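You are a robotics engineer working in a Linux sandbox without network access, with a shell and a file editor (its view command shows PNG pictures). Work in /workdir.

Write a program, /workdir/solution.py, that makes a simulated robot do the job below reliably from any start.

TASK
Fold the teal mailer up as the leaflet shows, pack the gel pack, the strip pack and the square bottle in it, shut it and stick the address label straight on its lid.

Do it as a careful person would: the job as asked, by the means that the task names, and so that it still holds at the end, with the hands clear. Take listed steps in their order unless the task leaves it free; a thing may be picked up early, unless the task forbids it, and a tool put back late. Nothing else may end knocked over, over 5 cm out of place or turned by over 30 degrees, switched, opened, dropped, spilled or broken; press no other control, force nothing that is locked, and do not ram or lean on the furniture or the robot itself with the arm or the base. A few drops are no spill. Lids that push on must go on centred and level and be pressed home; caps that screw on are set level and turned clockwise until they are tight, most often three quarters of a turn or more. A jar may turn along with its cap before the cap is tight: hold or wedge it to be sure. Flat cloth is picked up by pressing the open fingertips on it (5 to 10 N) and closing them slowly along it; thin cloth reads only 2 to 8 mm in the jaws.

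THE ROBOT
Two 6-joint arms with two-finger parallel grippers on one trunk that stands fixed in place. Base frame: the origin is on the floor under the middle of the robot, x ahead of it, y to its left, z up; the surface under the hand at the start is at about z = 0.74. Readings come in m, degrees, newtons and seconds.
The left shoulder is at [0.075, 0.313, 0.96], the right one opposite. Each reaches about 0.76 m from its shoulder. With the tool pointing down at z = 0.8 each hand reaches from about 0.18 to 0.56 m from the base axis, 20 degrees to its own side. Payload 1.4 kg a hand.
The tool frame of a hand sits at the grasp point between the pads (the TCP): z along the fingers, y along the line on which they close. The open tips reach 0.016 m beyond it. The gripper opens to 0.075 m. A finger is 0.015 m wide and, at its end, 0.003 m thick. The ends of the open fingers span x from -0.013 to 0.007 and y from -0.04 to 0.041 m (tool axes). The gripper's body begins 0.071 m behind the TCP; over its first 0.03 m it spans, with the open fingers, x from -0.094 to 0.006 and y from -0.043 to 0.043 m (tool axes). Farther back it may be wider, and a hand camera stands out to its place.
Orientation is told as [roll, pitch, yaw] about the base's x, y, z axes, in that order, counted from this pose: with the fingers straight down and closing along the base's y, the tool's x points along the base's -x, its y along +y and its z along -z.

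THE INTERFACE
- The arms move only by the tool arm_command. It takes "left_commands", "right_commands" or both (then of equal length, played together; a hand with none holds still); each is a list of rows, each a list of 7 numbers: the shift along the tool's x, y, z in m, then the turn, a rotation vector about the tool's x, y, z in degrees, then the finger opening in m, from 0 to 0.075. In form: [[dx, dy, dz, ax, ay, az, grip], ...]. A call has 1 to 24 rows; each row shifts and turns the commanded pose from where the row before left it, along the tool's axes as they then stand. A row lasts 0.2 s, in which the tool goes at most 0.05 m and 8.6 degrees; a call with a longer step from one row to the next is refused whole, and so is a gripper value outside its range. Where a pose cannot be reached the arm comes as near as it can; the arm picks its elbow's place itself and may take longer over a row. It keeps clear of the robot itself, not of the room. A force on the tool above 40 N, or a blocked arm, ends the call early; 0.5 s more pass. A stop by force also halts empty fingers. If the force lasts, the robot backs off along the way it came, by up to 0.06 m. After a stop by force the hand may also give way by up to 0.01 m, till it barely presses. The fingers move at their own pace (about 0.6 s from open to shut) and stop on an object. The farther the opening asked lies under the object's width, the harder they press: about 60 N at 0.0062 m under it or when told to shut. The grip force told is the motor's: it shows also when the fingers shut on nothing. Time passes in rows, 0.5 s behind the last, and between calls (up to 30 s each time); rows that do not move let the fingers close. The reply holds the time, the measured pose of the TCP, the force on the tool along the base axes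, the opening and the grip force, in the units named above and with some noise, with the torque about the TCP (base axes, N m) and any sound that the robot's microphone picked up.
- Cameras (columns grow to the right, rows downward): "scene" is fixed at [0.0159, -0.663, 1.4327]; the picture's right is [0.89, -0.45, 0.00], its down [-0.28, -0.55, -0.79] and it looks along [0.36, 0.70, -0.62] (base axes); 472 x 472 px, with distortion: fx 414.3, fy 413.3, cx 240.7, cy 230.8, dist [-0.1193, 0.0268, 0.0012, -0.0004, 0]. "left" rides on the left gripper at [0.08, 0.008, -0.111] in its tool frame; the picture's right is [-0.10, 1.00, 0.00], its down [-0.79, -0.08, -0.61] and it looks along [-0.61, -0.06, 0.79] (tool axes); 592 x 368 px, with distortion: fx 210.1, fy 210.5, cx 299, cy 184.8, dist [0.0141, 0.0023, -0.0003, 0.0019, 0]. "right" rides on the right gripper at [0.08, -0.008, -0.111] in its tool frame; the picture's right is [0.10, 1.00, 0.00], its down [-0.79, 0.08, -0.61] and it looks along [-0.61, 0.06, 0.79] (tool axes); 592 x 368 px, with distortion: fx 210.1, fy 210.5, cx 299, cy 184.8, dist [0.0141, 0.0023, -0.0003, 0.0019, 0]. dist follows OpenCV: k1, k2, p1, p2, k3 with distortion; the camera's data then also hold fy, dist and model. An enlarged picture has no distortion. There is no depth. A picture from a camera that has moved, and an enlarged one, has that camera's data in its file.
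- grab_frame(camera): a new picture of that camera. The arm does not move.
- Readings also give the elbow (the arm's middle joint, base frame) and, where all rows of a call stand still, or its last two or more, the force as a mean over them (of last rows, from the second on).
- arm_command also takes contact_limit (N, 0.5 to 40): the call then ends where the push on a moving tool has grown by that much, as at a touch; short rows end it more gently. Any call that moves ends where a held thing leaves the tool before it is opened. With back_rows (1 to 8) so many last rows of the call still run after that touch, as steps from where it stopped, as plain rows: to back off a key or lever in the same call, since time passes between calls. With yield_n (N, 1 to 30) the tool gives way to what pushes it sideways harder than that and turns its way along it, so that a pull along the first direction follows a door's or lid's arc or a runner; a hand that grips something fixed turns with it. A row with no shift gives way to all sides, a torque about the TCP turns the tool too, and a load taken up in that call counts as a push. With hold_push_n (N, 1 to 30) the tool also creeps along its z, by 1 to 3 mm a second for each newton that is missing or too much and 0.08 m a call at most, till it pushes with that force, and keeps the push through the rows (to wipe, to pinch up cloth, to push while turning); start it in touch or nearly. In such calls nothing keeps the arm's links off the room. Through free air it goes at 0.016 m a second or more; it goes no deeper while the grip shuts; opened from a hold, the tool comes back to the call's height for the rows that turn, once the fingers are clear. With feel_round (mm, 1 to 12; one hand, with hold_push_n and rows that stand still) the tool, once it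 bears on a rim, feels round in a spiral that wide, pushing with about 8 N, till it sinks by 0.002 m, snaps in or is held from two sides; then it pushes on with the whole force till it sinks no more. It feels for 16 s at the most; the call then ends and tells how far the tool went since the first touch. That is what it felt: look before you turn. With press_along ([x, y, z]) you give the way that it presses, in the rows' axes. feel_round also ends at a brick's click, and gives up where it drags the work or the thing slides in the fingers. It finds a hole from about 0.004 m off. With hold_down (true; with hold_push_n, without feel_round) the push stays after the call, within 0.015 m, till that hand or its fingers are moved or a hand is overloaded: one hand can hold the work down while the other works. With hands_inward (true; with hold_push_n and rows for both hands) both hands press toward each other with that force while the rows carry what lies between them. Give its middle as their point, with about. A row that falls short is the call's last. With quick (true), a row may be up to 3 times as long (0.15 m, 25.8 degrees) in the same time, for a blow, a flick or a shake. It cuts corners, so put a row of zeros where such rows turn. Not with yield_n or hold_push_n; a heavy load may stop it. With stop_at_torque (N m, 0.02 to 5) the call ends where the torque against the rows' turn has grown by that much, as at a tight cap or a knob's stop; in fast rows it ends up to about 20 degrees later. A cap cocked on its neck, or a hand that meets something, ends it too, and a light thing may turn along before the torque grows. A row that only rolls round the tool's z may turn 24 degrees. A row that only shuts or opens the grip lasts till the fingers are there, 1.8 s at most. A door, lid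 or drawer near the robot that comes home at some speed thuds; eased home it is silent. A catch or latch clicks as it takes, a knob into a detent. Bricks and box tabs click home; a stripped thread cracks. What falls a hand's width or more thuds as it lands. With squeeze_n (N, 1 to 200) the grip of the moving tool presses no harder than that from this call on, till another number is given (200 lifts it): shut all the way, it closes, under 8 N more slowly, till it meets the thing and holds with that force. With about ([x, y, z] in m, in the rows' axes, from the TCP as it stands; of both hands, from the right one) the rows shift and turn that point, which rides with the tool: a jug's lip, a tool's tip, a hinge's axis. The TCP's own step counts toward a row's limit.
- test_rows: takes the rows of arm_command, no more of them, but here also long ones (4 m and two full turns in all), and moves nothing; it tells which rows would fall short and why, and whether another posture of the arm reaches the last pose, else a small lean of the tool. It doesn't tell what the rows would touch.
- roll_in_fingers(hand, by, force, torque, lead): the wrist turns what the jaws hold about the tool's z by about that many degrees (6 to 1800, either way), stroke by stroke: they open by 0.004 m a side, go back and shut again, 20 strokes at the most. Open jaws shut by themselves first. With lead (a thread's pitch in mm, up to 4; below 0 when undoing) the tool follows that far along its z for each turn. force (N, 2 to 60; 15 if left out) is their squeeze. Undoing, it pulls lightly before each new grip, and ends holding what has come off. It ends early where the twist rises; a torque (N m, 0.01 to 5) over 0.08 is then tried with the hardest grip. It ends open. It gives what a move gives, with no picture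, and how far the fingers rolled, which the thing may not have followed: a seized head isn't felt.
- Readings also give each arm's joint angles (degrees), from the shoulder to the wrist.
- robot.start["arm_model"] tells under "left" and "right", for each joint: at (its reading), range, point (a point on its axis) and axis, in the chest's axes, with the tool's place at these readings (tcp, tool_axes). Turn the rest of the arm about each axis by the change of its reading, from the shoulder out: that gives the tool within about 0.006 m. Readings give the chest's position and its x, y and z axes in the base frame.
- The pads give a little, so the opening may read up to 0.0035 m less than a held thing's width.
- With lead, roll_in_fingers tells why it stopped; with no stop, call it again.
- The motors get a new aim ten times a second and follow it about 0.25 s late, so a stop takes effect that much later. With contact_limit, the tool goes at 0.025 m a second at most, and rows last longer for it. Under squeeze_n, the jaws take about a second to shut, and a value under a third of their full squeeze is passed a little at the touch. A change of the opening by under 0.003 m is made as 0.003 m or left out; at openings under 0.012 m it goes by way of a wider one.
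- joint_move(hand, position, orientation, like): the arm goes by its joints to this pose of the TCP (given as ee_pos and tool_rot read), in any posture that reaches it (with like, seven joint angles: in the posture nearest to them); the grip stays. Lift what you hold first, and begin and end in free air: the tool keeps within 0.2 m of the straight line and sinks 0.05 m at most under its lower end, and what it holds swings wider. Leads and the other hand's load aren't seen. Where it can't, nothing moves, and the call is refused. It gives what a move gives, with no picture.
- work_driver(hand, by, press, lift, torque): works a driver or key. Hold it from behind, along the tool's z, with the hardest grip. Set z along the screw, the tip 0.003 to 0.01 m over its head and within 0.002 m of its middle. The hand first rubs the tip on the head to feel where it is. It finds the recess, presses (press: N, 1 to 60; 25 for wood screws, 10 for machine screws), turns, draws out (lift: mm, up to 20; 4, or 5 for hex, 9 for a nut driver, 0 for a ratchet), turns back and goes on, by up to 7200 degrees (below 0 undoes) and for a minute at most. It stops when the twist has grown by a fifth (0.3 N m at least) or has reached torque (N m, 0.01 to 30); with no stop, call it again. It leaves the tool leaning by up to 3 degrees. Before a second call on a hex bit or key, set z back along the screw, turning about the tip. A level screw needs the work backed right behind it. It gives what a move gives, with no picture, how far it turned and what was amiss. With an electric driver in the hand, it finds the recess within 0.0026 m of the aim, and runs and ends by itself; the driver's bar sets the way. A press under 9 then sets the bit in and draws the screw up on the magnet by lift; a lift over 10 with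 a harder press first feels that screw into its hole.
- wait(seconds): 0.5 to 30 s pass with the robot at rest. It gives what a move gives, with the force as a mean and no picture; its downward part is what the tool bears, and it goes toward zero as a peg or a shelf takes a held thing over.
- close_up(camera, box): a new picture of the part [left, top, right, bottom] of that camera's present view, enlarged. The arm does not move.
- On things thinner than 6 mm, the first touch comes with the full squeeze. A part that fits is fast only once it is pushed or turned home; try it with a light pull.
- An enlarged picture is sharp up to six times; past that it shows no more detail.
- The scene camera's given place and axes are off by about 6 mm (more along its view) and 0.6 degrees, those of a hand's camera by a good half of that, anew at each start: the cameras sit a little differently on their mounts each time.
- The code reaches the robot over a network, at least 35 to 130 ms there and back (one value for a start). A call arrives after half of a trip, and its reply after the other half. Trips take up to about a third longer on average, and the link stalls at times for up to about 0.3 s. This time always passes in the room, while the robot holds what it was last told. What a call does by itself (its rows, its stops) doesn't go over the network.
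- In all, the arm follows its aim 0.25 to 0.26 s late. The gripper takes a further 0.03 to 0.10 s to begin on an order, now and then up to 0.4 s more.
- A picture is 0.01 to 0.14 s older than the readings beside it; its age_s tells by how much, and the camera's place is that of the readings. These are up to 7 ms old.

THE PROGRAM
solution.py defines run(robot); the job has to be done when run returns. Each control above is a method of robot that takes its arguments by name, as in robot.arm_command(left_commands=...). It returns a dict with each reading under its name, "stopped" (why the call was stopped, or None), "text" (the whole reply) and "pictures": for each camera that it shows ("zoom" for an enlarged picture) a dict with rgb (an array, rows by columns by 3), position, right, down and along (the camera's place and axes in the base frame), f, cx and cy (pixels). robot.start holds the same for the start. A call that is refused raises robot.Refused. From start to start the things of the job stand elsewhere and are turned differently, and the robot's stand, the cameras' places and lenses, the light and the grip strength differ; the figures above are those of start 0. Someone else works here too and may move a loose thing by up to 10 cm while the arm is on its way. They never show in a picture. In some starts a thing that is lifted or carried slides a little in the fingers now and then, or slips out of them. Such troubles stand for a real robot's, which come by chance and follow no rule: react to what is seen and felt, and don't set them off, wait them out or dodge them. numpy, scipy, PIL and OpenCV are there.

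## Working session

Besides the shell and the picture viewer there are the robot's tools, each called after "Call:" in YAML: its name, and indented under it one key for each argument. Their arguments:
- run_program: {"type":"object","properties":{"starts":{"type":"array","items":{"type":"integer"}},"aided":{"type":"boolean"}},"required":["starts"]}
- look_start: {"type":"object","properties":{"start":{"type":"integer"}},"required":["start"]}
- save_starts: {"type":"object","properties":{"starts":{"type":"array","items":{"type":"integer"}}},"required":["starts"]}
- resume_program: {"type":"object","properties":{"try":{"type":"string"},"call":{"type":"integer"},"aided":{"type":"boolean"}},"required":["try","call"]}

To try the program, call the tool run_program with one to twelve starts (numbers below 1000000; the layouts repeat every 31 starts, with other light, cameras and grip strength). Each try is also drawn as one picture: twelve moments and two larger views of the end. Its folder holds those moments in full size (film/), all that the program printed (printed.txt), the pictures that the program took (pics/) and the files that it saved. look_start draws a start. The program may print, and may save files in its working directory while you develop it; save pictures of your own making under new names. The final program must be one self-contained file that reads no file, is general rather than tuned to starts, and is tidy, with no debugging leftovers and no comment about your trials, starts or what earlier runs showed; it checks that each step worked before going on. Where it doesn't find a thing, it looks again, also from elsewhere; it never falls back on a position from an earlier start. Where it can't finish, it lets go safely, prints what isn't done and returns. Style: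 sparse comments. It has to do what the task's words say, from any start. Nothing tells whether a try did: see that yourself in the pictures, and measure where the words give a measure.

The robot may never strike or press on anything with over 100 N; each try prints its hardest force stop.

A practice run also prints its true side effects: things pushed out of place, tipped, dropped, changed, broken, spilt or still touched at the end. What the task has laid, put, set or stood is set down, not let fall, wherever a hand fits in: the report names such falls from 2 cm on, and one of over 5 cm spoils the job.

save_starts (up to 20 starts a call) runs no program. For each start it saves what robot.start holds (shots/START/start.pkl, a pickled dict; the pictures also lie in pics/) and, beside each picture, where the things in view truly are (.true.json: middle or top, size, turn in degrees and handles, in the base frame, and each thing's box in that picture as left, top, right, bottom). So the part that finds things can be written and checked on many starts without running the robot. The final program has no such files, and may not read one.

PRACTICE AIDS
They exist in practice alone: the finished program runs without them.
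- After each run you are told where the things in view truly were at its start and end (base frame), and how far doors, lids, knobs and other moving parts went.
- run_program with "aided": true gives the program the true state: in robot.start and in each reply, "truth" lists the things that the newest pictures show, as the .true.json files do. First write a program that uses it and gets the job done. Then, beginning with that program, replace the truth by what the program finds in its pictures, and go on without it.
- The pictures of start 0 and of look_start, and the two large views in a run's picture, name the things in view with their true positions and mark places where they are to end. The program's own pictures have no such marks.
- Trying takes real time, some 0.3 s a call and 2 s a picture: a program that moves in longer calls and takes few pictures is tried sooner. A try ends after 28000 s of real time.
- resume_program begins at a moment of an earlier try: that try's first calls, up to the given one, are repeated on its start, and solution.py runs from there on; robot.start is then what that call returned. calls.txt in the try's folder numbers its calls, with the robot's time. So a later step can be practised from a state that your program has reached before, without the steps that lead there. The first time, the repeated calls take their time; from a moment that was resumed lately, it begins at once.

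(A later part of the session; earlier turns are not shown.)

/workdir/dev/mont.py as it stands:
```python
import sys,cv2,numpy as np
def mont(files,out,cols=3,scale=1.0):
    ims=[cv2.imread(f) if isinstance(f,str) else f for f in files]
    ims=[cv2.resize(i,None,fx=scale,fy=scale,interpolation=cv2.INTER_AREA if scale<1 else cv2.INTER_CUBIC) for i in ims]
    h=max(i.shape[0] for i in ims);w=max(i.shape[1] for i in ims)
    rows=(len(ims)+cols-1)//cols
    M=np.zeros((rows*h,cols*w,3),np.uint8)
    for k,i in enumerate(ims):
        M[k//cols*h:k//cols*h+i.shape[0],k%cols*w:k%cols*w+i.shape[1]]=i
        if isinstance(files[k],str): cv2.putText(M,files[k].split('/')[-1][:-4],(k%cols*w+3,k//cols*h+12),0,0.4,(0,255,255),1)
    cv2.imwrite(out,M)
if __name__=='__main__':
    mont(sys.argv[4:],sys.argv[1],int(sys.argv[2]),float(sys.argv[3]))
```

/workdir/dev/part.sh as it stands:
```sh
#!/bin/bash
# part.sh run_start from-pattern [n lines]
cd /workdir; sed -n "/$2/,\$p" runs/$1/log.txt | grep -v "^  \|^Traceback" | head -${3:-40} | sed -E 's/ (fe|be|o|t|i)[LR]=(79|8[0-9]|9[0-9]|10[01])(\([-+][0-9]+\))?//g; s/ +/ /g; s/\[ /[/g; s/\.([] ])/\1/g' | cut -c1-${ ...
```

```bash
cd /workdir; rm -f pics/m.png; python3 dev/mont.py pics/m.png 3 0.8 $(for s in 20 4 7 3; do ls runs/090_start$s/s1[3-9]*_{down,held}.jpg runs/090_start$s/s1[5-9]*_over.jpg; done); for s in 20 4 7 3 23; do echo == $s; W=230 dev/part.sh 090_start$s "SAVED front" 17; done
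```

```text
== 20
[124] SAVED front
[124] plan lifting [-1 32 -11 -71 451 -31 -45] [6 9 20 3 19 50] 1.09 1l.casing:wL=3 2l.casing:wL=3
[124] plan holding [0 57 -5 16 21 88] [23 7 124 3 4 50] 1.51 0l.table=7 0l.casing:wL=3 1l.casing:wL=3
[137] down [0.436, -0.037, 0.759] -44.0 t17 wL=1 front=87 lid=-1 beL=1 feR=-24 | l at [-69.7 136 55.5] goal [-72 132.1 54.9] F [-1.4 -0.1 0.3] w 2.1
[139] held [0.429, -0.037, 0.742] -44.0 t1 wL=1 oR=1 lid=14 feR=-24 beL=1 front=88 back=26 | l at [-74.8 121.8 48.1] goal [-72 119.9 56.8] F [0.7 -0.9 0.5] w 2.1
[142] follow 92 -0.4 2.43 l at [-71.5 50.4 94.7] goal [-72 51 87.4] F [5.6 -1.4 -3.7] w 2.2
[143] follow 92 -1.2 2.25 l at [-72.3 49.7 92.2] goal [-72 51 87.4] F [9.6 -0.9 -12 ] w 2.2
[148] follow 134 3.87 2.35 l at [-63.2 -11.3 79.9] goal [-72 -3.4 65.4] F [0.7 1 -3.5] w 2.1
[149] follow 134 3.54 2.83 l at [-63 -11.4 79.5] goal [-72 -3.4 65.4] F [-0.4 1 -4 ] w 2.1
[150] over [0.437, -0.042, 0.743] -46.0 t1 wL=1 lid=6 feL=-24 oL=1 back=121 front=88 | l at [-63 -11.4 79.5] goal [-72 -3.4 65.4] F [-0.4 1 -4 ] w 2.1
[154] look 0.87 [0 0] err [5.6 5.6 -0 ] -0.4 front=88(-2) feR=-24(-3) back=89(-0) feL=-24(-7)
[154] pinch -66.71 33.78 -71.73
[154] SAVED back
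[154] plan tucking [360 -10 -75] [21 14 63 1 6 50] 3.51 0l.casing:wL=1 1l.casing:wL=1 2l.casing:wL=1 3l.casing:wL=1
[159] look 0.72 [0 0] err [2.4 9.4 -0 ] -0.3 front=88(-1) feR=-24(-2) back=75(+0) feL=-24(-5) lid=5(+1)
[162] look 0.78 [0 0] err [2.3 8.5 -0 ] 0.1 front=88(-1) feR=-24(-2) back=78(-0) feL=-24(-3) lid=3(+1)
[162] plan sweeping [28 0 160 0 150] [21 32 61 50 14 50] 0.0 
== 4
[153] SAVED front
[153] plan lifting [-1 45 10 -71 433 -57 -53] [6 9 20 3 19 50] 1.09 1l.casing:wL=3 2l.casing:wL=3
[153] plan holding [0 42 -3 0 21 87] [27 7 133 3 4 50] 1.49 0l.table=7 0l.casing:wL=3 1l.casing:wL=3
[166] down [0.423, -0.058, 0.761] -51.0 t19 wL=6 front=89 lid=1 feR=-18 oR=1 | l at [-68.8 136.4 58.4] goal [-72 132.1 54.9] F [0.6 -0.5 0.6] w 33.5
[168] held [0.411, -0.057, 0.742] -51.0 t0 wL=9 front=89 oR=1 lid=11 back=32 feR=-24 | l at [-75.3 122.2 47.3] goal [-72 119.9 56.8] F [0.9 -1 1 ] w 33.5
[171] follow 92 -2.55 1.04 l at [-70.1 48.2 98.3] goal [-72 51 87.5] F [6.3 0.2 -4.4] w 33.5
[172] follow 92 -2.2 0.72 l at [-70.6 48.5 96.8] goal [-72 51 87.5] F [9.6 0.7 -9.2] w 33.5
[177] follow 134 5.37 2.38 l at [-61.7 -12.2 83.2] goal [-72 -3.4 65.4] F [0.2 1.6 -3.6] w 33.5
[178] follow 134 2.65 2.71 l at [-64.1 -10.8 77.5] goal [-72 -3.4 65.4] F [-0.5 1.1 -3.8] w 33.5
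[179] over [0.42, -0.058, 0.743] -55.0 t1 wL=19 lid=12 feL=-27 oL=1 front=89 back=123 | l at [-64.1 -10.8 77.5] goal [-72 -3.4 65.4] F [-0.5 1.1 -3.8] w 33.5
[183] look 0.63 [0 0] err [3.6 5.6 -0 ] 0.6 feR=-24(-2) feL=-27(-2) lid=9(-5) front=88(-3) back=101(-1) wL=40(-40)
[183] pinch -62.26 32.89 -66.65
[183] SAVED back
[183] plan tucking [360 -10 -75] [18 14 63 -5 2 50] 8.77 0l.casing:wL=-5 1l.casing:wL=-5 2r.finger:beR=2 2l.casing:wL=-5 3l.casing:wL=-5
[183] Traceback (most recent call last):
<run_path>.NoRoom: the hands have no room

== 7
[152] SAVED front
[152] plan lifting [-1 45 10 -70 443 -58 -49] [5 10 20 3 19 50] 1.12 1l.casing:wL=3 2l.casing:wL=3
[152] plan holding [0 62 -4 17 21 91] [23 8 129 3 4 50] 1.41 0l.casing:wL=3 1l.casing:wL=3
[165] down [0.441, -0.072, 0.757] -49.0 t15 feR=-21 front=85 beR=1 | l at [-71.7 136 56.2] goal [-72 132.1 54.9] F [0.1 -0.3 1.1] w 2.2
[167] held [0.434, -0.074, 0.743] -49.0 t1 oR=1 lid=15 feR=-19 front=85 beR=1 back=24 | l at [-74.2 120.4 50.7] goal [-72 119.9 56.8] F [1.3 -0.5 -0.3] w 2.2
[170] follow 92 2.87 2.72 l at [-71.9 53.6 95.8] goal [-72 51 87.4] F [9.2 -1.5 -4.9] w 2.2
[171] follow 92 1.73 2.97 l at [-73.1 52.6 92 ] goal [-72 51 87.4] F [12 -1.7 -13.5] w 2.2
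[176] follow 134 20.06 7.66 l at [-67.1 5.1 85.9] goal [-72 -3.4 65.4] F [3.4 -2.9 -8.4] w 2.2
[177] follow 134 17.13 9.81 l at [-67.4 3.4 83.4] goal [-72 -3.4 65.4] F [4.7 -3.9 -11.6] w 2.2
[178] over [0.433, -0.088, 0.745] -48.0 t2 lid=54 oL=2 back=78 feL=-20 front=85 wR=1 | l at [-67.4 3.4 83.4] goal [-72 -3.4 65.4] F [4.7 -3.9 -11.6] w 2.2
[182] look 0.47 [0 0] err [-10.2 7.9 0 ] 1.5 front=85(-1) feL=-20(-5) back=39(+44) feR=-19(-3) lid=54(-49)
[182] pinch -69.54 34.75 -67.05
[182] SAVED back
[182] plan tucking [360 -10 -75] [24 14 63 2 7 50] 2.67 0l.casing:wL=2 1l.casing:wL=2 2l.casing:wL=2 3l.casing:wL=2
[187] look 0.06 [-12 -66] err [6.5 69.9 0 ] -1.0 front=85(-1) feL=-20(-5) back=38(+37) feR=-19(-3) lid=52(-48)
[189] look 0.18 [-6 0] err [-6.6 4.1 0 ] -1.0 front=85(-1) feL=-20(-5) back=38(+37) feR=-19(-3) lid=52(-48)
[191] look 0.19 [0 0] err [-12.6 4.2 0 ] -1.0 front=85(-1) feL=-20(-5) back=38(+37) feR=-19(-3) lid=52(-48)
== 3
[152] SAVED front
[152] plan lifting [-1 45 10 -67 434 -15 -49] [5 16 16 2 18 50] 1.47 1l.casing:wL=2 2l.casing:wL=2
[152] plan holding [0 55 -3 13 21 88] [26 13 130 2 5 50] 1.69 0l.casing:wL=2 1l.casing:wL=2
[165] down [0.426, -0.023, 0.757] -49.0 t16 wL=3 front=85 beL=1 lid=1 feR=-19 | l at [-69.5 135.4 56.4] goal [-72 132.1 54.9] F [-1.2 0.2 1.8] w 2.2
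[167] held [0.417, -0.025, 0.743] -49.0 t1 wL=2 oR=1 beL=1 lid=15 front=85 feR=-23 back=25 | l at [-72.7 119 50.5] goal [-72 119.9 56.8] F [-0.6 -0.3 -0 ] w 2.2
[170] follow 92 1.53 2.14 l at [-71.4 52.4 93.2] goal [-72 51 87.4] F [5.3 -1.1 -3.8] w 2.2
[171] follow 92 0.92 2.27 l at [-72.3 51.8 90.9] goal [-72 51 87.4] F [6.9 -1.3 -10.4] w 2.2
[176] follow 134 8.66 4.34 l at [-62.3 -8.4 83.9] goal [-72 -3.4 65.4] F [4.3 0.6 -7 ] w 2.2
[177] follow 134 6.86 5.25 l at [-62.3 -9.8 82.7] goal [-72 -3.4 65.4] F [4.1 0.2 -8.6] w 2.2
[178] over [0.422, -0.039, 0.745] -50.0 t2 wL=1 lid=19 oL=2 feL=-29 back=110 front=85 | l at [-62.3 -9.8 82.7] goal [-72 -3.4 65.4] F [4.1 0.2 -8.6] w 2.2
[182] look 0.91 [0 0] err [-2.2 4.6 0 ] 0.2 lid=16(-0) feL=-29(+1) back=75(+0) front=85(-1) feR=-23(-5)
[182] pinch -69.95 33.28 -68.03
[182] SAVED back
[182] plan tucking [389 6 -73] [21 14 99 2 9 50] 2.63 0l.casing:wL=2 1l.casing:wL=2 2l.casing:wL=2 3l.casing:wL=2
[187] look 0.92 [0 0] err [-2.5 3.4 0 ] 0.5 lid=18(+0) feL=-29(+1) back=63(-0) front=85(-1) feR=-23(-5)
[190] look 0.91 [0 0] err [-2.3 3.4 0 ] -0.1 lid=18(+0) feL=-29(+1) back=62(-0) front=85(-1) feR=-23(-5)
[193] look 0.92 [0 0] err [-1.6 4.2 0 ] 0.9 lid=19(+0) feL=-29(+1) back=61(-0) front=85(-1) feR=-23(-5)
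== 23
[147] SAVED front
[147] plan lifting [-1 45 9 -70 466 5 -37] [6 9 20 3 19 50] 1.11 1l.casing:wL=3 2l.casing:wL=3
[147] plan holding [180 67 -3 -1 21 107] [6 7 115 3 4 50] 1.57 0r.casing:front=7 0l.casing:wL=3 1r.casing:flap=7 1l.casing:wL=3
[158] route right 2.31 [2 94 205 50 8 50] 3 0r.reach[26 34 100 31 16 116]=2 1r.reach[27 38 94 33 15 114]=3
[160] down [0.451, -0.01, 0.762] -37.0 t17 wL=6 feR=-23 lid=1 front=88 beR=1 | l at [-70.2 135.9 56.4] goal [-72 132.1 54.9] F [-0.9 -0.2 0.5] w 33.6
[162] held [0.442, -0.015, 0.748] -36.0 t4 wL=5 oR=4 feR=-23 lid=16 beR=2 front=88 back=24 | l at [-74.9 119.9 50.7] goal [-72 119.9 56.8] F [2.1 -0.5 -0.3] w 33.6
[165] follow 92 -5.13 1.01 l at [-68.5 45.6 97.6] goal [-72 51 87.5] F [3.9 0 -2.7] w 33.6
[166] follow 92 -4.54 0.5 l at [-69.1 46.2 96.2] goal [-72 51 87.5] F [6.2 0.6 -6.9] w 33.6
[172] follow 134 7.4 3.46 l at [-56.1 -15.7 90.1] goal [-72 -3.4 65.4] F [-1.7 0.6 -4.6] w 33.6
[173] follow 134 2.19 3.78 l at [-60.8 -15.1 81.6] goal [-72 -3.4 65.4] F [-1.2 0.8 -5.5] w 33.8
[174] over [0.448, -0.019, 0.744] -39.0 t1 wL=23 lid=20 feL=-27 oL=1 back=114 front=88 | l at [-60.8 -15.1 81.6] goal [-72 -3.4 65.4] F [-1.2 0.8 -5.5] w 33.8
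[178] look 0.76 [0 0] err [-3.6 13.9 0 ] 2.6 front=88(-3) feR=-23(-5) feL=-27(-3) back=85(+0) lid=19(-1) wL=30(-30)
[178] pinch -67.55 29.45 -68.3
[178] SAVED back
[178] plan tucking [349 1 -81] [9 14 31 -1 7 50] 4.88 0l.casing:wL=-1 1l.casing:wL=-1 2l.casing:wL=-1 3l.casing:wL=-1
[183] look 0.18 [-12 -42] err [-6.5 52.5 0 ] 9.8 front=88(-3) feR=-23(-5) feL=-27(-3) back=58(+17) lid=25(-21) wL=20(-20)
[185] look 0.54 [0 0] err [-17.9 5.8 0 ] 0.9 front=88(-2) feR=-23(-5) feL=-27(-3) back=58(+1) lid=25(-2) wL=20(-20)
```

View /workdir/pics/m.png

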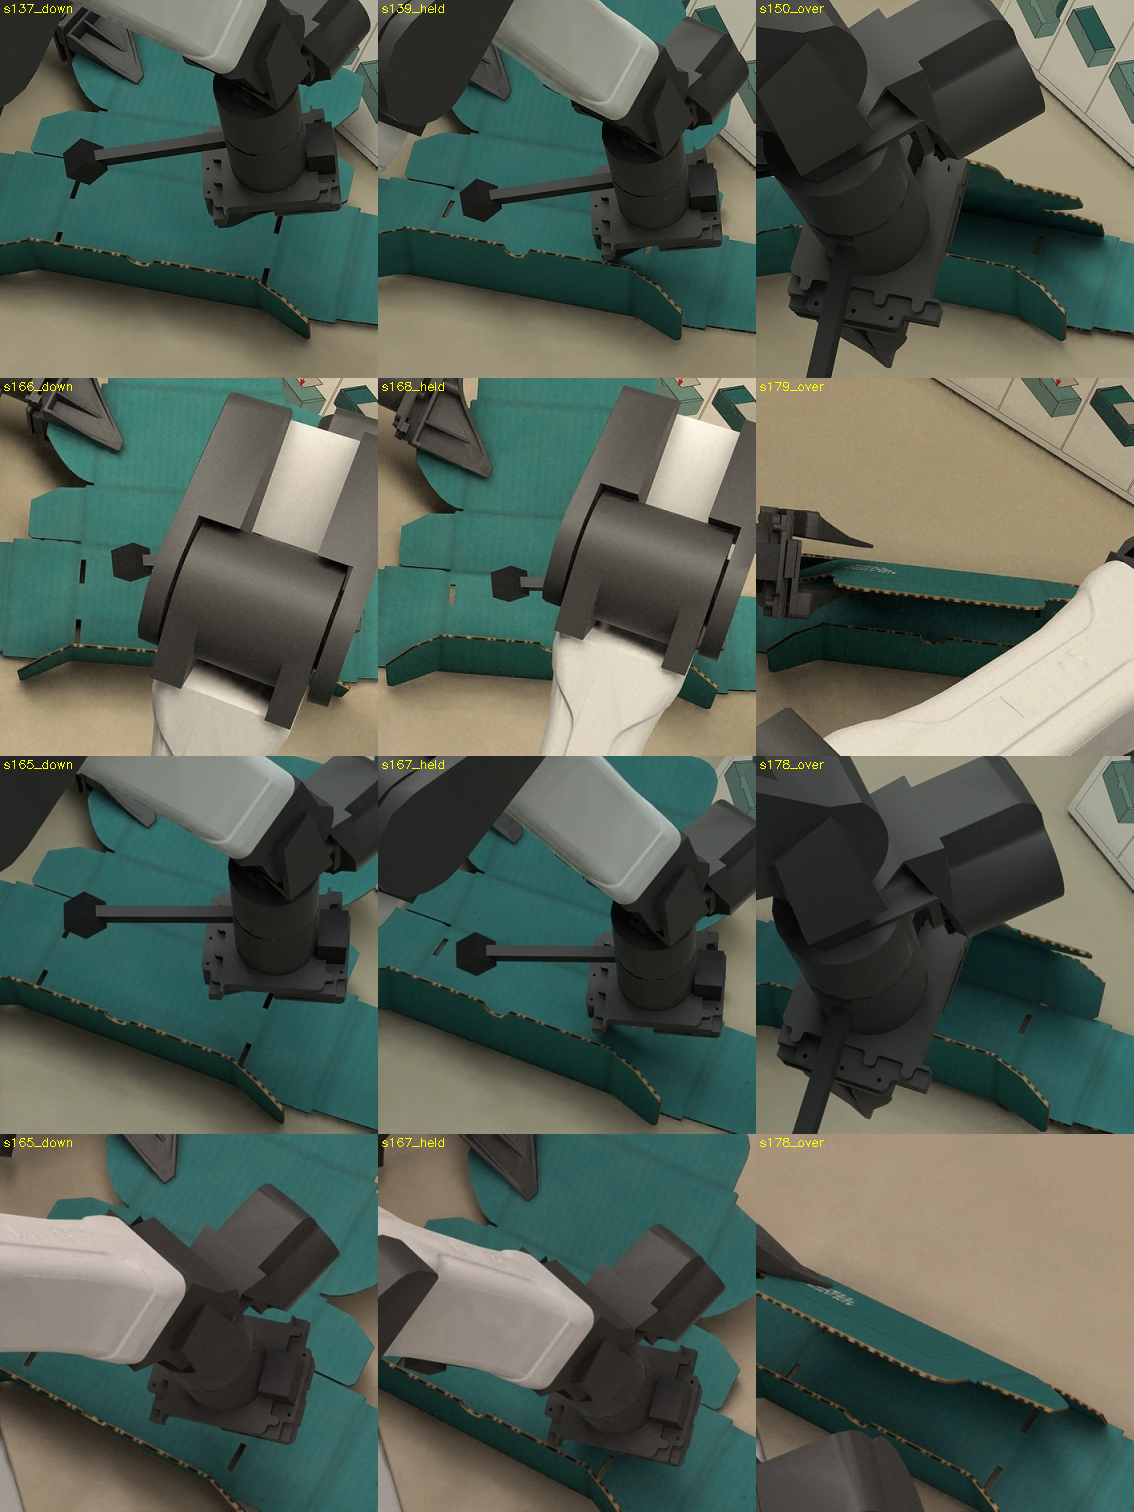

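```bash
cd /workdir; for s in 16 18 30; do echo == $s; W=210 dev/part.sh 090_start$s "find gel" 34; grep -A12 Traceback runs/090_start$s/log.txt | grep "line" | sed 's/.*line//' | tr '\n' ' '; done; cat dev/lib.py dev/dry.py
```

```text
== 16
[30] find gel pack 0.92 at [670.7 272.1 0 ] off [-12.3 7.1] 2.0
[30] find strip pack 0.94 at [486.9 355.9 0 ] off [-12.1 3.9] 1.0
[30] find square bottle 0.99 at [372.1 306.7 0 ] off [-13.9 3.7] -1.0
[30] find address label 0.98 at [575.2 -371.4 75 ] off [-10.8 1.6] 0.0
[30] SAVED cal
[30] plan moving [0 180 10] [44 54 93 50 39 50] 0.0 
[32] find square bottle 0.95 at [373.1 306.3 0 ] off [-12.9 3.3] -1.0
[35] picked square bottle 29.6 l at [-191 -160.6 9.7] goal [-191.4 -159.4 11 ] F [0.2 -0.2 0.5] w 29.6
[39] down square bottle l at [-373.9 -256 10.7] goal [-377 -254.5 11 ] F [-0.7 0.3 -4 ] w 29.6
[41] plan moving [0 180 10] [35 49 246 50 23 50] 0.0 
[43] find strip pack 1.0 at [486.3 355 0 ] off [-12.7 3 ] -0.0
[46] picked strip pack 35.5 l at [-288.7 -79.1 7.2] goal [-285.7 -80.2 6 ] F [-0.1 0 -1 ] w 35.5
[50] down strip pack l at [-415.1 -144 7.8] goal [-417.2 -141.6 6 ] F [-0.6 0.3 -4.1] w 35.1
[52] plan moving [0 0 49] [4 7 143 31 20 50] 0.44 1l.table=7 4l.table=7
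[55] find gel pack 0.6 at [675.2 267.9 0 ] off [-7.8 2.9] -0.0
[58] picked gel pack 48.4 l at [-297.7 114.1 4.5] goal [-286 132.2 6 ] F [3.7 1.2 -6.1] w 48.4
[58] Traceback (most recent call last):
<run_path>.Failure: the left arm cannot reach far enough

[58] real 142.68 cpu 18.1
 2449, in run  2519, in experiment  2035, in set_aside  1965, in pick == 18
[30] find gel pack 1.0 at [433.2 297.1 0 ] off [-10.8 2.1] 2.4
[30] find strip pack 0.85 at [578.6 233.6 0 ] off [-15.4 4.6] 1.0
[30] find square bottle 1.0 at [305.3 263.9 0 ] off [-10.7 5.9] 0.0
[30] find address label 0.97 at [449.6 -400.8 75 ] off [-11.4 -3.8] 0.0
[30] SAVED cal
[30] plan moving [0 180 10] [17 54 66 50 50 50] 0.0 
[32] find square bottle 0.98 at [305.7 260 0 ] off [-10.3 2 ] -1.0
[35] picked square bottle 29.6 l at [-270.1 -160.9 9.3] goal [-269.2 -159.4 11 ] F [0 -0.2 2 ] w 29.6
[39] down square bottle l at [-497.3 -268.3 9.9] goal [-500.7 -266.6 11 ] F [-0.2 -0 -3.4] w 29.6
[41] plan moving [0 0 10] [37 49 162 50 50 50] 0.0 
[43] find gel pack 1.0 at [431.7 296.5 0 ] off [-12.3 1.5] -0.0
[46] picked gel pack 47.6 l at [-354.4 -60.8 4.5] goal [-355.9 -60.5 6 ] F [-0.2 -0.1 -0.9] w 47.6
[50] down gel pack l at [-556 -145.8 5.7] goal [-558 -144.3 6 ] F [-0.3 0.2 -3 ] w 47.6
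[52] plan moving [0 0 10] [9 49 290 50 50 50] 0.0 
[54] find strip pack 0.99 at [590.3 226 0 ] off [-3.7 -3 ] -1.4
[54] Traceback (most recent call last):
<run_path>.Failure: the left arm cannot reach far enough

[54] real 121.84 cpu 10.94
 2449, in run  2519, in experiment  2035, in set_aside  1957, in pick == 30
[30] find gel pack 0.83 at [729.9 280.2 0 ] off [-4.1 19.2] -1.0
[30] find strip pack 0.96 at [556.4 405.6 0 ] off [-7.6 12.6] 1.0
[30] find square bottle 0.96 at [424 462 0] off [-6 10] 1.0
[30] find address label 0.79 at [490.4 -289.6 75 ] off [10.4 10.4] 1.0
[30] SAVED cal
[30] plan moving [0 0 50] [-92 3 34 24 9 50] 522.86 1l.reach[7 89 14 62 -48 -70]=-90 1l.table=3 2l.reach[7 86 14 66 -48 -70]=-92 4l.table=3
[30] plan pulling [1 50 53 27] [6 12 358 11 1 50] 0.71 2l.finger:gel pack=1
[32] find gel pack 0.83 at [731 281 0] off [-3 20] 2.4
[35] find gel pack 0.9 at [684.1 262.9 0 ] off [0.1 20.9] 3.0
[35] plan moving [0 0 40] [6 30 48 11 12 50] 0.01 
[37] missed gel pack 0.09
[44] find gel pack 0.88 at [682.3 257.7 0 ] off [-1.7 15.7] 3.0
[44] plan moving [0 0 39] [7 32 50 10 12 50] 0.02 
[46] missed gel pack 0.04
[53] find gel pack 0.88 at [680.8 259 0 ] off [-3.2 17 ] 1.4
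[53] plan moving [0 0 39] [5 31 49 11 12 50] 0.02 
[55] missed gel pack 0.06
[62] find gel pack 0.88 at [680.1 258.9 0 ] off [-3.9 16.9] 3.0
[62] plan moving [0 0 39] [8 33 51 13 12 50] 0.0 
[64] missed gel pack 0.05
[71] find gel pack 0.87 at [681.2 258.6 0 ] off [-2.8 16.6] 7.0
[71] plan moving [0 0 37] [7 37 54 17 13 50] 0.0 
[73] missed gel pack 0.02
[80] find gel pack 0.87 at [681.4 259.2 0 ] off [-2.6 17.2] -1.0
[80] plan moving [0 0 41] [5 27 46 7 12 50] 0.18 
[82] missed gel pack 0.13
[89] find gel pack 0.88 at [681 258.3 0 ] off [-3 16.3] 4.4
[89] Traceback (most recent call last):
<run_path>.Failure: the gel pack cannot be moved aside

[89] real 218.33 cpu 34.98
 2449, in run  2519, in experiment  2040, in set_aside import glob,pickle,sys
exec(''.join(open(f).read() for f in sorted(glob.glob('/workdir/src/*.py'))))
np.set_printoptions(precision=1,suppress=True,linewidth=200)
def offline(path):
    d=pickle.load(open(path,'rb'));st=pickle.load(open('/workdir/shots/0/start.pkl','rb'))
    job=Job(type('R',(),dict(start=st)))
    vars(job).update({k: Pinch(*v[1:]) if isinstance(v, tuple) and v[:1] == ('Pinch',) else v for k, v in d['job'].items()}); vars(job.left).update(d['left']); vars(job.right).update(d['right'])
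    job.sight.mount=d['mount'];job.sight.keep(d['x'],d['P']);return job
def log(*a): print(*[round(float(v),2) if isinstance(v,(float,np.floating)) else v for v in a])
def blank(x=450,y=0,yaw=-90,folds={}):
    job=Job(type('R',(),dict(start=pickle.load(open('/workdir/shots/0/start.pkl','rb')))))
    job.sight.expect_place(flat(x,y,yaw),1)
    for k,v in folds.items(): job.sight.expect(k,v,1)
    for a in (job.left,job.right): a.restart(job.rest_pose(a));a.read=a.wanted;a.grip=0
    return job
def layout(k):
    """A dry job on a layout, from the truth."""
    T=pickle.load(open('/workdir/dev/layouts.pkl','rb'))[k]; m=T['teal mailer']
    job=blank(m['centre'][0]*1000,m['centre'][1]*1000,m['yaw'])
    job.edge=200 if k in (4,7,8,17,18,20,21) else 250 if k in (0,5,22,23,24,27) else 350 if k in (6,12,14,15,28,29,30) else 300
    for n in SIZES: job.note_thing(n,flat(T[n]['centre'][0]*1000,T[n]['centre'][1]*1000,T[n]['yaw'],TABLE+75*(n==LABEL)))
    job.things['border']=np.vstack([block((job.edge+460,),range(-250,250,12),(TABLE,)),block(range(job.edge+30,700,12),(590,),(TABLE,))])
    return job
def load_shots(path):
    d=pickle.load(open(path,'rb')); job=blank(); job.sight.mount=d['mount']; job.sight.keep(d['x'],d['P']); out=[]
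    for s in d['shots']:
        shot=Shot(s['camera'],{**s['picture'],'rgb':cv2.imdecode(s['picture']['rgb'],1)},job.body); shot.hands=s['hands']; shot.T=s['T']; out.append(shot)
    return job,out,d['truth']
def paint(shot,*masks):
    im=np.ascontiguousarray(shot.rgb[...,::-1]).astype('u1')
    for m,c in zip(masks,((0,0,255),(0,255,0),(255,0,0),(0,255,255))):
        cv2.drawContours(im,cv2.findContours(np.asarray(m).astype('u1'),cv2.RETR_LIST,cv2.CHAIN_APPROX_NONE)[0],-1,c,1)
    return im
def sheet(ims,cols,scale=1,out='/workdir/pics/m.png'):
    ims=[cv2.resize(i,None,fx=scale,fy=scale,interpolation=cv2.INTER_AREA if scale<1 else cv2.INTER_CUBIC) for i in ims]
    h,w=max(i.shape[0] for i in ims),max(i.shape[1] for i in ims)
    ims=[np.pad(i,((0,h-i.shape[0]),(0,w-i.shape[1]),(0,0))) for i in ims]
    while len(ims)%cols: ims.append(ims[0]*0)
    cv2.imwrite(out,np.vstack([np.hstack(ims[i:i+cols]) for i in range(0,len(ims),cols)]))
def off(*a): return ''
"""dry.py exp/eN.py state.pkl : runs an experiment with a perfect fake robot"""
import sys,time
exec(open('/workdir/dev/lib.py').read())
job=offline(sys.argv[2]) if sys.argv[2].endswith("pkl") else layout(int(sys.argv[2])) if sys.argv[2].isdigit() else blank(*eval(sys.argv[2]))
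class Fake:
    start=job.robot.start; Refused=RuntimeError; t=0; truth={}; n=0; last=start
    def arm_command(self,**k): Fake.t+=.6+.2*len(k.get('left_commands') or k.get('right_commands')); return dict(stopped=None,text='')
    def wait(self,seconds): Fake.t+=seconds
    def joint_move(self,**k): return dict(stopped=None,text='')
    def grab_frame(self,camera): return self.start
    def close_up(self,camera,box): return dict(pictures=dict(zoom=self.start['pictures'][camera]))
SPY=job.robot=job.body.robot=job.sight.robot=Fake()
WIDTH=[4]
Packer.spot=lambda s,n:True
Packer.holds=lambda s,n:True
Packer.slid_in_hand=lambda s,n,f:0
Labeller.box_in=lambda s,shot:(s.sight.place,1)
Labeller.lid_angle=lambda s,shots:90
Labeller.label_in=lambda s,shots,T,spread:apply(T,drooping(LABEL_CORNERS,12*(spread[6]>2),0))
_find=Mover.find
Mover.find=lambda s,n,shots,near=None:True
def _sort(s,shot): shot.kinds={'white':shot.card>2}
Finder.sort_pixels=_sort
_pry=Folder.pry_front
def _p(s,*a):
    WIDTH[0]=70; _pry(s,*a); WIDTH[0]=4
Folder.pry_front=_p
def _note(self,r):
    self.clicks+=1
    for a in (self.left,self.right): a.read=a.wanted; a.width=a.grip if a.grip>8 else WIDTH[0]
    return r
Body.note=_note
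Sight.fit=lambda self,*a,**k:1
Shot.overlap=lambda self,place,folds:-abs(folds["front"]-52)
_move=Body.move
def _mv(self,paths,*aa,**k):
    if '-v' in sys.argv:
        n=max(map(len,paths.values()))
        sc=[{a:(lambda m:m if isinstance(m,Aim) else Aim(m))(p[min(i,len(p)-1)]) for a,p in paths.items()} for i in range(n)]
        for s in sc:
            for a,m in s.items():
                if m.grip is None: s[a]=Aim(m.T,a.grip,m.push,m.folds)
        print('   move',sys._getframe(1).f_back.f_lineno,[a.name for a in paths],job.room(sc).min(0).round())
    return _move(self,paths,*aa,**k)
Body.move=_mv
exec('def why'+open('/workdir/dev/devtools.py').read().split('def why')[1].split('#END')[0])
exec('def nm'+open('/workdir/dev/devtools.py').read().split('def nm')[1].split('\n')[0])
START=0;tf=lambda n:0;Mover.survey=lambda s:None
snap=lambda *a,**k:None
label_truth=keep_shots=off=err=truth_line=state=wrench=ang=lambda *a,**k:''
def true_things(job,edge): job.edge=edge
def save(job,tag):
    d={k:('Pinch',v.name,v.flip,v.along,v.radius,v.slant) if isinstance(v,Pinch) else v for k,v in vars(job).items() if k not in ('robot','body','left','right','sight','cards','finder')}
    pickle.dump(dict(n=0,job=d,left=vars(job.left),right=vars(job.right),x=job.sight.x,P=job.sight.P,mount=job.sight.mount),open(f'/tmp/dry_{tag}.pkl','wb'))
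_log=log
def log(*a):
    if a[0] not in ('follow','look','box','lid','pry','picked','down','packed','steer','pinch','clicks','front taken',''): _log(*a)
exec(open(sys.argv[1]).read())
t0=time.time()
try: experiment(job)
finally: print('robot time',round(Fake.t),'cpu',round(time.time()-t0,1))
```

```bash
cd /workdir; cat src/d_things.py; sed -n 1,140p src/d_sight.py
```

```text
# ---------------------------------------------------------------- seeing the other things

GEL, STRIPS, BOTTLE, LABEL = 'gel pack', 'strip pack', 'square bottle', 'address label'
SIZES = {GEL: vec(90, 48, 17), STRIPS: vec(85, 36, 17), BOTTLE: vec(85, 30, 30), LABEL: vec(92, 92, 0)}
FEEDER_TOP = 75.0
FEEDER = block((-60, 60), (-22, 96), (-FEEDER_TOP, 0))
# What fills a thing's outline, and a colour that covers at least this share of a part of it.
LOOKS = {GEL: ('thing', 'blue', block((-45, 45), (-24, 24), (0,)), 0.35),
         STRIPS: ('thing', 'yellow', block((-42, 42), (-18, 18), (0,)), 0.12),
         BOTTLE: ('thing', 'blue', block((26, 42), (-10, 10), (0,)), 0.5),
         LABEL: ('white', 'dark', block((-50, 50), (54, 90), (0,)), 0.8)}


def corners_of(name, margin=0):
    x, y, z = SIZES[name]
    return block((-x / 2 - margin, x / 2 + margin), (-y / 2 - margin, y / 2 + margin), (0, z))


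def shape_of(name):
    """The corners of a thing's top and of all of it."""
    if name != BOTTLE:
        return corners_of(name)[1::2], corners_of(name)
    cap = np.array([(x, 12.5 * cos(a), 15 + 12.5 * sin(a)) for x in (29, 42.5) for a in range(0, 360, 45)])
    return (np.vstack([block((-41, 18), (-13, 13), (30,)), cap]), np.vstack([block((-42.5, 20), (-15, 15), (0, 30)), cap]))


def morph(mask, operation, size):
    return cv2.morphologyEx(mask.astype('u1'), operation, cv2.getStructuringElement(cv2.MORPH_ELLIPSE, (size, size))) > 0


def climb(score, count, steps=(4, 2, 1, 0.4)):
    """Offsets that raise the score as far as ever smaller steps can."""
    x = np.zeros(count)
    best = score(x)
    for step in steps:
        for _ in range(12):
            value, tried = max(((score(x + d), x + d) for d in np.vstack([np.eye(count), -np.eye(count)]) * step),
                               key=lambda pair: pair[0])
            if value <= best:
                break
            best, x = value, tried
    return x


class Finder:
    """Finds things by their colours, which are judged against the table's."""

    def __init__(self, sight):
        self.sight, self.tints, self.free = sight, {}, True

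    def sort_pixels(self, shot):
        shot.T = self.sight.camera_of(shot, self.sight.x)
        shot.masked = self.sight.hand_mask(shot, 9)
        rgb = cv2.blur(shot.rgb, (3, 3)) + 6
        uv = np.mgrid[4:rgb.shape[1]:8, 4:rgb.shape[0]:8].reshape(2, -1).T
        (x, y, _), (r, g, b) = shot.on_level(uv, TABLE).T, rgb[uv[:, 1], uv[:, 0]].T
        bare = (shot.rays(uv)[:, 2] < 0) & (abs(x - 500) < 150) & (abs(y) < 550) & (r > 1.1 * b) & (b > 0.55 * r) & (g > 80)
        if bare.sum() > 150 or shot.camera not in self.tints and bare.any():
            self.tints[shot.camera] = np.median(np.c_[r, g, b][bare], 0)
        r, g, b = cv2.split(np.log(rgb / self.tints.get(shot.camera, (190, 175, 150))).astype('f4'))
        table = (abs(b - r) < 0.11) & (abs(b - g) < 0.11) & (g > -0.8)
        teal = (g - r > 0.45) & (b - g < 0.38)
        shot.kinds = {'table': morph(table, cv2.MORPH_OPEN, 5), 'thing': morph(morph(~(table | teal), cv2.MORPH_CLOSE, 3), cv2.MORPH_OPEN, 5),
                      'blue': (b - g > 0.38) & (b - r > 0.55), 'yellow': g - b > 0.2, 'dark': (g < -0.7) & ~teal,
                      'white': morph(morph((b - r > 0.11) & (g - r < 0.3) & (g > -0.3), cv2.MORPH_OPEN, 3),
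                                     cv2.MORPH_CLOSE, 9)}
        shot.kinds.update({'not card': ~teal, 'not card or blue': ~teal & (b - r < 0.4)})

    def from_above(self, shots, height, *kinds):
        """For each kind of pixel, how much of it the pictures show at the cells of a level."""
        sums, total = np.zeros((len(kinds), *GRID.shape[:2]), 'f4'), 1e-12
        for shot in shots:
            uv, ray = shot.project(GRID + Z * height), shot.T[:3, 3] - GRID - Z * height
            weight = shot.within(uv) * (1 - sample(shot.masked, uv)) * ray[..., 2] ** 2 / (ray ** 2).sum(2) ** 2
            sums += [weight * sample(shot.kinds[kind].astype('f4'), uv) for kind in kinds]
            total = total + weight
        return sums / total

    def search(self, name, shots, allowed, known):
        """How well the thing shows at its best place among the allowed cells, and that place."""
        filling, colour, part, share = LOOKS[name]
        low = FEEDER_TOP if name == LABEL else 0
        filled, coloured = self.from_above(shots, low + 0.7 * SIZES[name][2], filling, colour)
        if name != LABEL:
            filled *= self.free
        for other, place in known.items():
            if other != name:
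                near = (abs(apply(inv(place), GRID)[..., :2]) < SIZES[other][:2] / 2 + 2).all(2)
                filled[near] = coloured[near] = 0

        def scores(yaw):
            inner, outer = ([corners_of(name, margin)] for margin in (6, 14))
            rim = stencil(outer, yaw)
            hole = stencil(inner, yaw)
            rim -= np.pad(hole, (len(rim) - len(hole)) // 2)
            return (allowed * mean_under(filled, stencil([corners_of(name, -3)], yaw)) * (1 - mean_under(filled, rim))
                    * np.minimum(1, mean_under(coloured, stencil([part], yaw)) / share))

        score, place = best_place(scores, 10)
        return score, shifted(place, Z * low)

    def cover(self, shots, values, points):
        """The sum of the values within the outline of these points, over all pictures."""
        total = 0
        for shot, value in zip(shots, values):
            mask, uv = np.zeros(value.shape, 'u1'), np.clip(shot.project(points), -2000, 2000)
            cv2.fillConvexPoly(mask, cv2.convexHull((uv * 16).astype('i4')), 1, shift=4)
            total += cv2.mean(value, mask)[0] * cv2.countNonZero(mask)
        return total

    def refine(self, name, shots, place, free=(0, 1, 5), kind=None):
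        """Moves the thing's outlines onto its pixels, by these of its shifts and turns."""
        values = [(2 * shot.kinds[kind or LOOKS[name][0]] - 1) * (1 - shot.masked) for shot in shots]

        def moved(offsets):
            x = np.zeros(6)
            x[list(free)] = offsets
            return place @ pose(x[:3], turn(x[3:]))

        def score(offsets):
            return sum(self.cover(shots, values, apply(moved(offsets), points)) for points in shape_of(name))

        place = moved(climb(score, len(free)))
        if name == LABEL:
            values = [(2 * (shot.kinds['dark'] | shot.kinds['white']) - 1) * (1 - shot.masked) for shot in shots]
            return max((place @ flat(0, 0, 90 * k, 0) for k in range(4)), key=lambda T: self.cover(shots, values, apply(T, FEEDER)))
        return place

    def free_table(self, shots):
        """The x of the table's near edge, and points along the other borders of its free part."""
        bare = morph(np.any([self.from_above([shot], 0, 'table')[0] > 0.9 for shot in shots], 0), cv2.MORPH_OPEN, 5)
        starts = GRID[(bare & (GRID[..., 0] > 160)).argmax(0), 0, 0]
        edge = np.median(starts[abs(abs(GRID[0, :, 1]) - 400) < 130])
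        card = apply(self.sight.place, np.vstack(list(POINTS.values())))
        covered = np.zeros(bare.shape, bool)
        covered[tuple(((card - GRID[0, 0])[:, :2] / CELL).astype(int).T)] = True
        _, parts = cv2.connectedComponents(morph(bare | covered, cv2.MORPH_CLOSE, 21).astype('u1'))
        free = parts == np.bincount(parts[covered]).argmax()
        self.free = morph(free, cv2.MORPH_DILATE, 5)
        return edge, GRID[morph(free, cv2.MORPH_DILATE, 3) & ~free & (GRID[..., 0] > edge + 30)][::3]


# ---------------------------------------------------------------- seeing

CELL = 4.0
GRID = np.dstack(np.meshgrid(np.arange(-150, 1100, CELL), np.arange(-750, 750, CELL), TABLE, indexing='ij'))


def stencil(outlines, yaw):
    size = int(np.linalg.norm(np.vstack(outlines)[:, :2], axis=1).max() / CELL) + 2
    out = np.zeros((2 * size + 1, 2 * size + 1), 'f4')
    for outline in outlines:
        corners = (outline @ turn(Z * yaw).T)[:, 1::-1] / CELL + size
        cv2.fillConvexPoly(out, cv2.convexHull(np.round(corners).astype('i4')), 1)
    return out


def mean_under(layer, mask):
    return cv2.filter2D(layer.astype('f4'), -1, mask / mask.sum(), borderType=cv2.BORDER_CONSTANT)


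def best_place(scores, step):
    """The best score and its place, where scores(yaw) rates each cell of the grid."""
    score, (j, i), yaw = max((*cv2.minMaxLoc(scores(yaw))[1::2], yaw) for yaw in range(0, 360, step))
    return score, flat(*GRID[i, j, :2], yaw)


def given_pose(picture):
    u, _, v = np.linalg.svd(np.array([picture['right'], picture['down'], picture['along']]).T)
    return pose(np.array(picture['position']) * 1000, u @ v)


def sample(image, uv):
    uv = np.clip(uv, -50, 5000).astype('f4')
    grid = uv if uv.ndim == 3 else uv[None]
    out = cv2.remap(image, grid[..., 0], grid[..., 1], cv2.INTER_LINEAR, borderMode=cv2.BORDER_REPLICATE)
    return out if uv.ndim == 3 else out[0]


class Shot:
    def __init__(self, camera, picture, body):
        self.camera, self.picture = camera, picture
        self.rgb = np.asarray(picture['rgb'], 'f4')
        r, g, b = cv2.split(self.rgb)
        self.teal = g - r - np.maximum(0, b - g)
        self.light = (r + g + b) / 3
        self.card = (cv2.blur(self.teal, (3, 3)) > 0.2 * cv2.blur(g, (3, 3)) + 3).astype('f4')
        self.vote = self.card - ((r > 1.1 * b) & (self.light > 80))
        self.given = given_pose(picture)
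        self.hands = {arm.name: (arm.read, arm.width) for arm in (body.left, body.right)}
        self.T = self.given

    def project(self, points, T=None):
        c = self.picture
        d = apply(inv(self.T if T is None else T), points)
        z = np.maximum(d[..., 2], 1)
        x, y = d[..., 0] / z, d[..., 1] / z
        k1, k2, p1, p2, _ = c.get('dist', [0] * 5)
        r2 = np.minimum(x * x + y * y, 3.5)
        g = 1 + k1 * r2 + k2 * r2 * r2
        return np.stack([c['f'] * (x * g + 2 * p1 * x * y + p2 * (r2 + 2 * np.minimum(x * x, 4))) + c['cx'],
                         c.get('fy', c['f']) * (y * g + p1 * (r2 + 2 * np.minimum(y * y, 4)) + 2 * p2 * x * y)
                         + c['cy']], -1)

    def rays(self, uv):
        c = self.picture
        K = np.array([[c['f'], 0, c['cx']], [0, c.get('fy', c['f']), c['cy']], [0, 0, 1]])
        xy = cv2.undistortPoints(np.asarray(uv, float).reshape(-1, 1, 2), K, np.array(c.get('dist', [0.0] * 5)))[:, 0]
        return np.c_[xy, np.ones(len(xy))] @ self.T[:3, :3].T

    def on_level(self, uv, z):
        d = self.rays(uv)
        return self.T[:3, 3] + d * ((z - self.T[2, 3]) / d[:, 2:])

    def covered(self, placed):
        mask = np.zeros(self.teal.shape, 'u1')
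        for name, T in zip(NAMES, placed):
            corners = apply(T, PANELS[name][3])
            if apply(inv(self.T), corners)[:, 2].min() > 20:
                cv2.fillConvexPoly(mask, np.round(self.project(corners)).astype('i4'), 1)
        return mask

    def overlap(self, place, folds):
        """How well the mailer, placed and folded like this, would cover the teal in the picture and not the table."""
        mask = self.covered([place @ T for T in frames(folds).values()])
        return (self.vote * mask).sum() / max(self.card.sum(), 0.05 * mask.size)

    def within(self, uv, border=4):
        h, w = self.teal.shape
        return (uv[..., 0] > border) & (uv[..., 0] < w - border) & (uv[..., 1] > border) & (uv[..., 1] < h - border)


def through_card(eye, points, placed, own):
    """Which points are hidden from the eye by another panel."""
    hidden = np.zeros(len(points), bool)
    for k, name in enumerate(NAMES):
        back = inv(placed[k])
        e, p = apply(back, eye), apply(back, points)
        t = (HALF - e[2]) / (p[:, 2] - e[2] + 1e-9)
        hit = e[:2] + t[:, None] * (p - e)[:, :2]
        corners = PANELS[name][3][:, :2]
        along = unit(np.roll(corners, -1, 0) - corners)
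        normal = np.c_[along[:, 1], -along[:, 0]]
        inside = (hit @ normal.T - (corners * normal).sum(1)).max(1) < 2
        hidden |= inside & (t > 0) & (t < 1) & (own != k)
    return hidden


class Sight:
    """Keeps one estimate of the joint offsets, the camera mounts, the mailer's place and its folds."""
    BIAS = {'left': slice(0, 6), 'right': slice(6, 12)}
    MOUNT = {'left': slice(12, 18), 'right': slice(18, 24), 'scene': slice(24, 30)}
    PLACE, FOLDS, SIZE = slice(30, 36), slice(36, 52), 52
    PLAY = vec(0.17, 0.1, 0.15, 0.2, 0.12, 0.25)

    def __init__(self, robot, body):
        self.robot, self.body = robot, body
        self.x = np.zeros(self.SIZE)
        spread = [1, 1, 1, 2, 2, 2.5] * 2 + [3, 3, 3, 0.4, 0.4, 0.4] * 2 + [7, 7, 12, 0.7, 0.7, 0.7] + [0.01] * 22
        self.P = np.diag(np.square(spread))
        self.mount = {name: inv(getattr(body, name).read) @ given_pose(robot.start['pictures'][name]) for name in SIDE}

    def place_of(self, x):
        px, py, yaw, lift, *tilt = x[self.PLACE]
        return flat(px, py, yaw, TABLE + lift) @ pose(R=turn((*tilt, 0)))

    @property
    def place(self):
        return self.place_of(self.x)

    @property
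    def folds(self):
        return dict(zip(CREASES, self.x[self.FOLDS]))

    def reset(self, i, value, spread):
        self.P[i, :] = self.P[:, i] = 0
        self.x[i], self.P[i, i] = value, spread ** 2

    def expect(self, name, angle, spread):
        self.reset(self.FOLDS.start + CREASES.index(name), angle, spread)

    def expect_place(self, T, spread):
```

```bash
cd /workdir; ls runs/090_start30/pics | sed -n 18,40p | tr '\n' ' '; rm -f pics/m.png; python3 dev/mont.py pics/m.png 3 0.7 runs/090_start30/pics/03[257]_left.png runs/090_start16/pics/055_left.png runs/090_start18/pics/054_left.png runs/090_start30/pics/046_left.png
```

```text
010_right.png 011_scene.json 011_scene.png 013_zoom.json 013_zoom.png 014_left.json 014_left.png 017_left.json 017_left.png 019_left.json 019_left.png 022_left.json 022_left.png 026_zoom.json 026_zoom.png 027_right.json 027_right.png 029_right.json 029_right.png 032_right.json 032_right.png 034_right.json 034_right.png [ WARN:0@0.008] global loadsave.cpp:275 findDecoder imread_('runs/090_start30/pics/03[257]_left.png'): can't open/read file: check file path/integrity
[ WARN:0@0.008] global loadsave.cpp:275 findDecoder imread_('runs/090_start16/pics/055_left.png'): can't open/read file: check file path/integrity
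[ WARN:0@0.008] global loadsave.cpp:275 findDecoder imread_('runs/090_start18/pics/054_left.png'): can't open/read file: check file path/integrity
Traceback (most recent call last):
  File "/workdir/dev/mont.py", line 13, in <module>
    mont(sys.argv[4:],sys.argv[1],int(sys.argv[2]),float(sys.argv[3]))
    ~~~~^^^^^^^^^^^^^^^^^^^^^^^^^^^^^^^^^^^^^^^^^^^^^^^^^^^^^^^^^^^^^^
  File "/workdir/dev/mont.py", line 4, in mont
    ims=[cv2.resize(i,None,fx=scale,fy=scale,interpolation=cv2.INTER_AREA if scale<1 else cv2.INTER_CUBIC) for i in ims]
         ~~~~~~~~~~^^^^^^^^^^^^^^^^^^^^^^^^^^^^^^^^^^^^^^^^^^^^^^^^^^^^^^^^^^^^^^^^^^^^^^^^^^^^^^^^^^^^^^^
cv2.error: OpenCV(4.12.0) /io/opencv/modules/imgproc/src/resize.cpp:4208: error: (-215:Assertion failed) !ssize.empty() in function 'resize'
```

```bash
cd /workdir; rm -f pics/m.png; L() { ls runs/090_start$1/pics/*_left.png | sed -n "$2p"; }; ls runs/090_start30/pics/*_left.png | wc -l; python3 dev/mont.py pics/m.png 3 0.7 $(L 30 8) $(L 30 9) $(L 30 10) $(L 30 14) $(ls runs/090_start16/pics/*_left.png | tail -1) $(ls runs/090_start18/pics/*_left.png | tail -1)
```

```text
34
```

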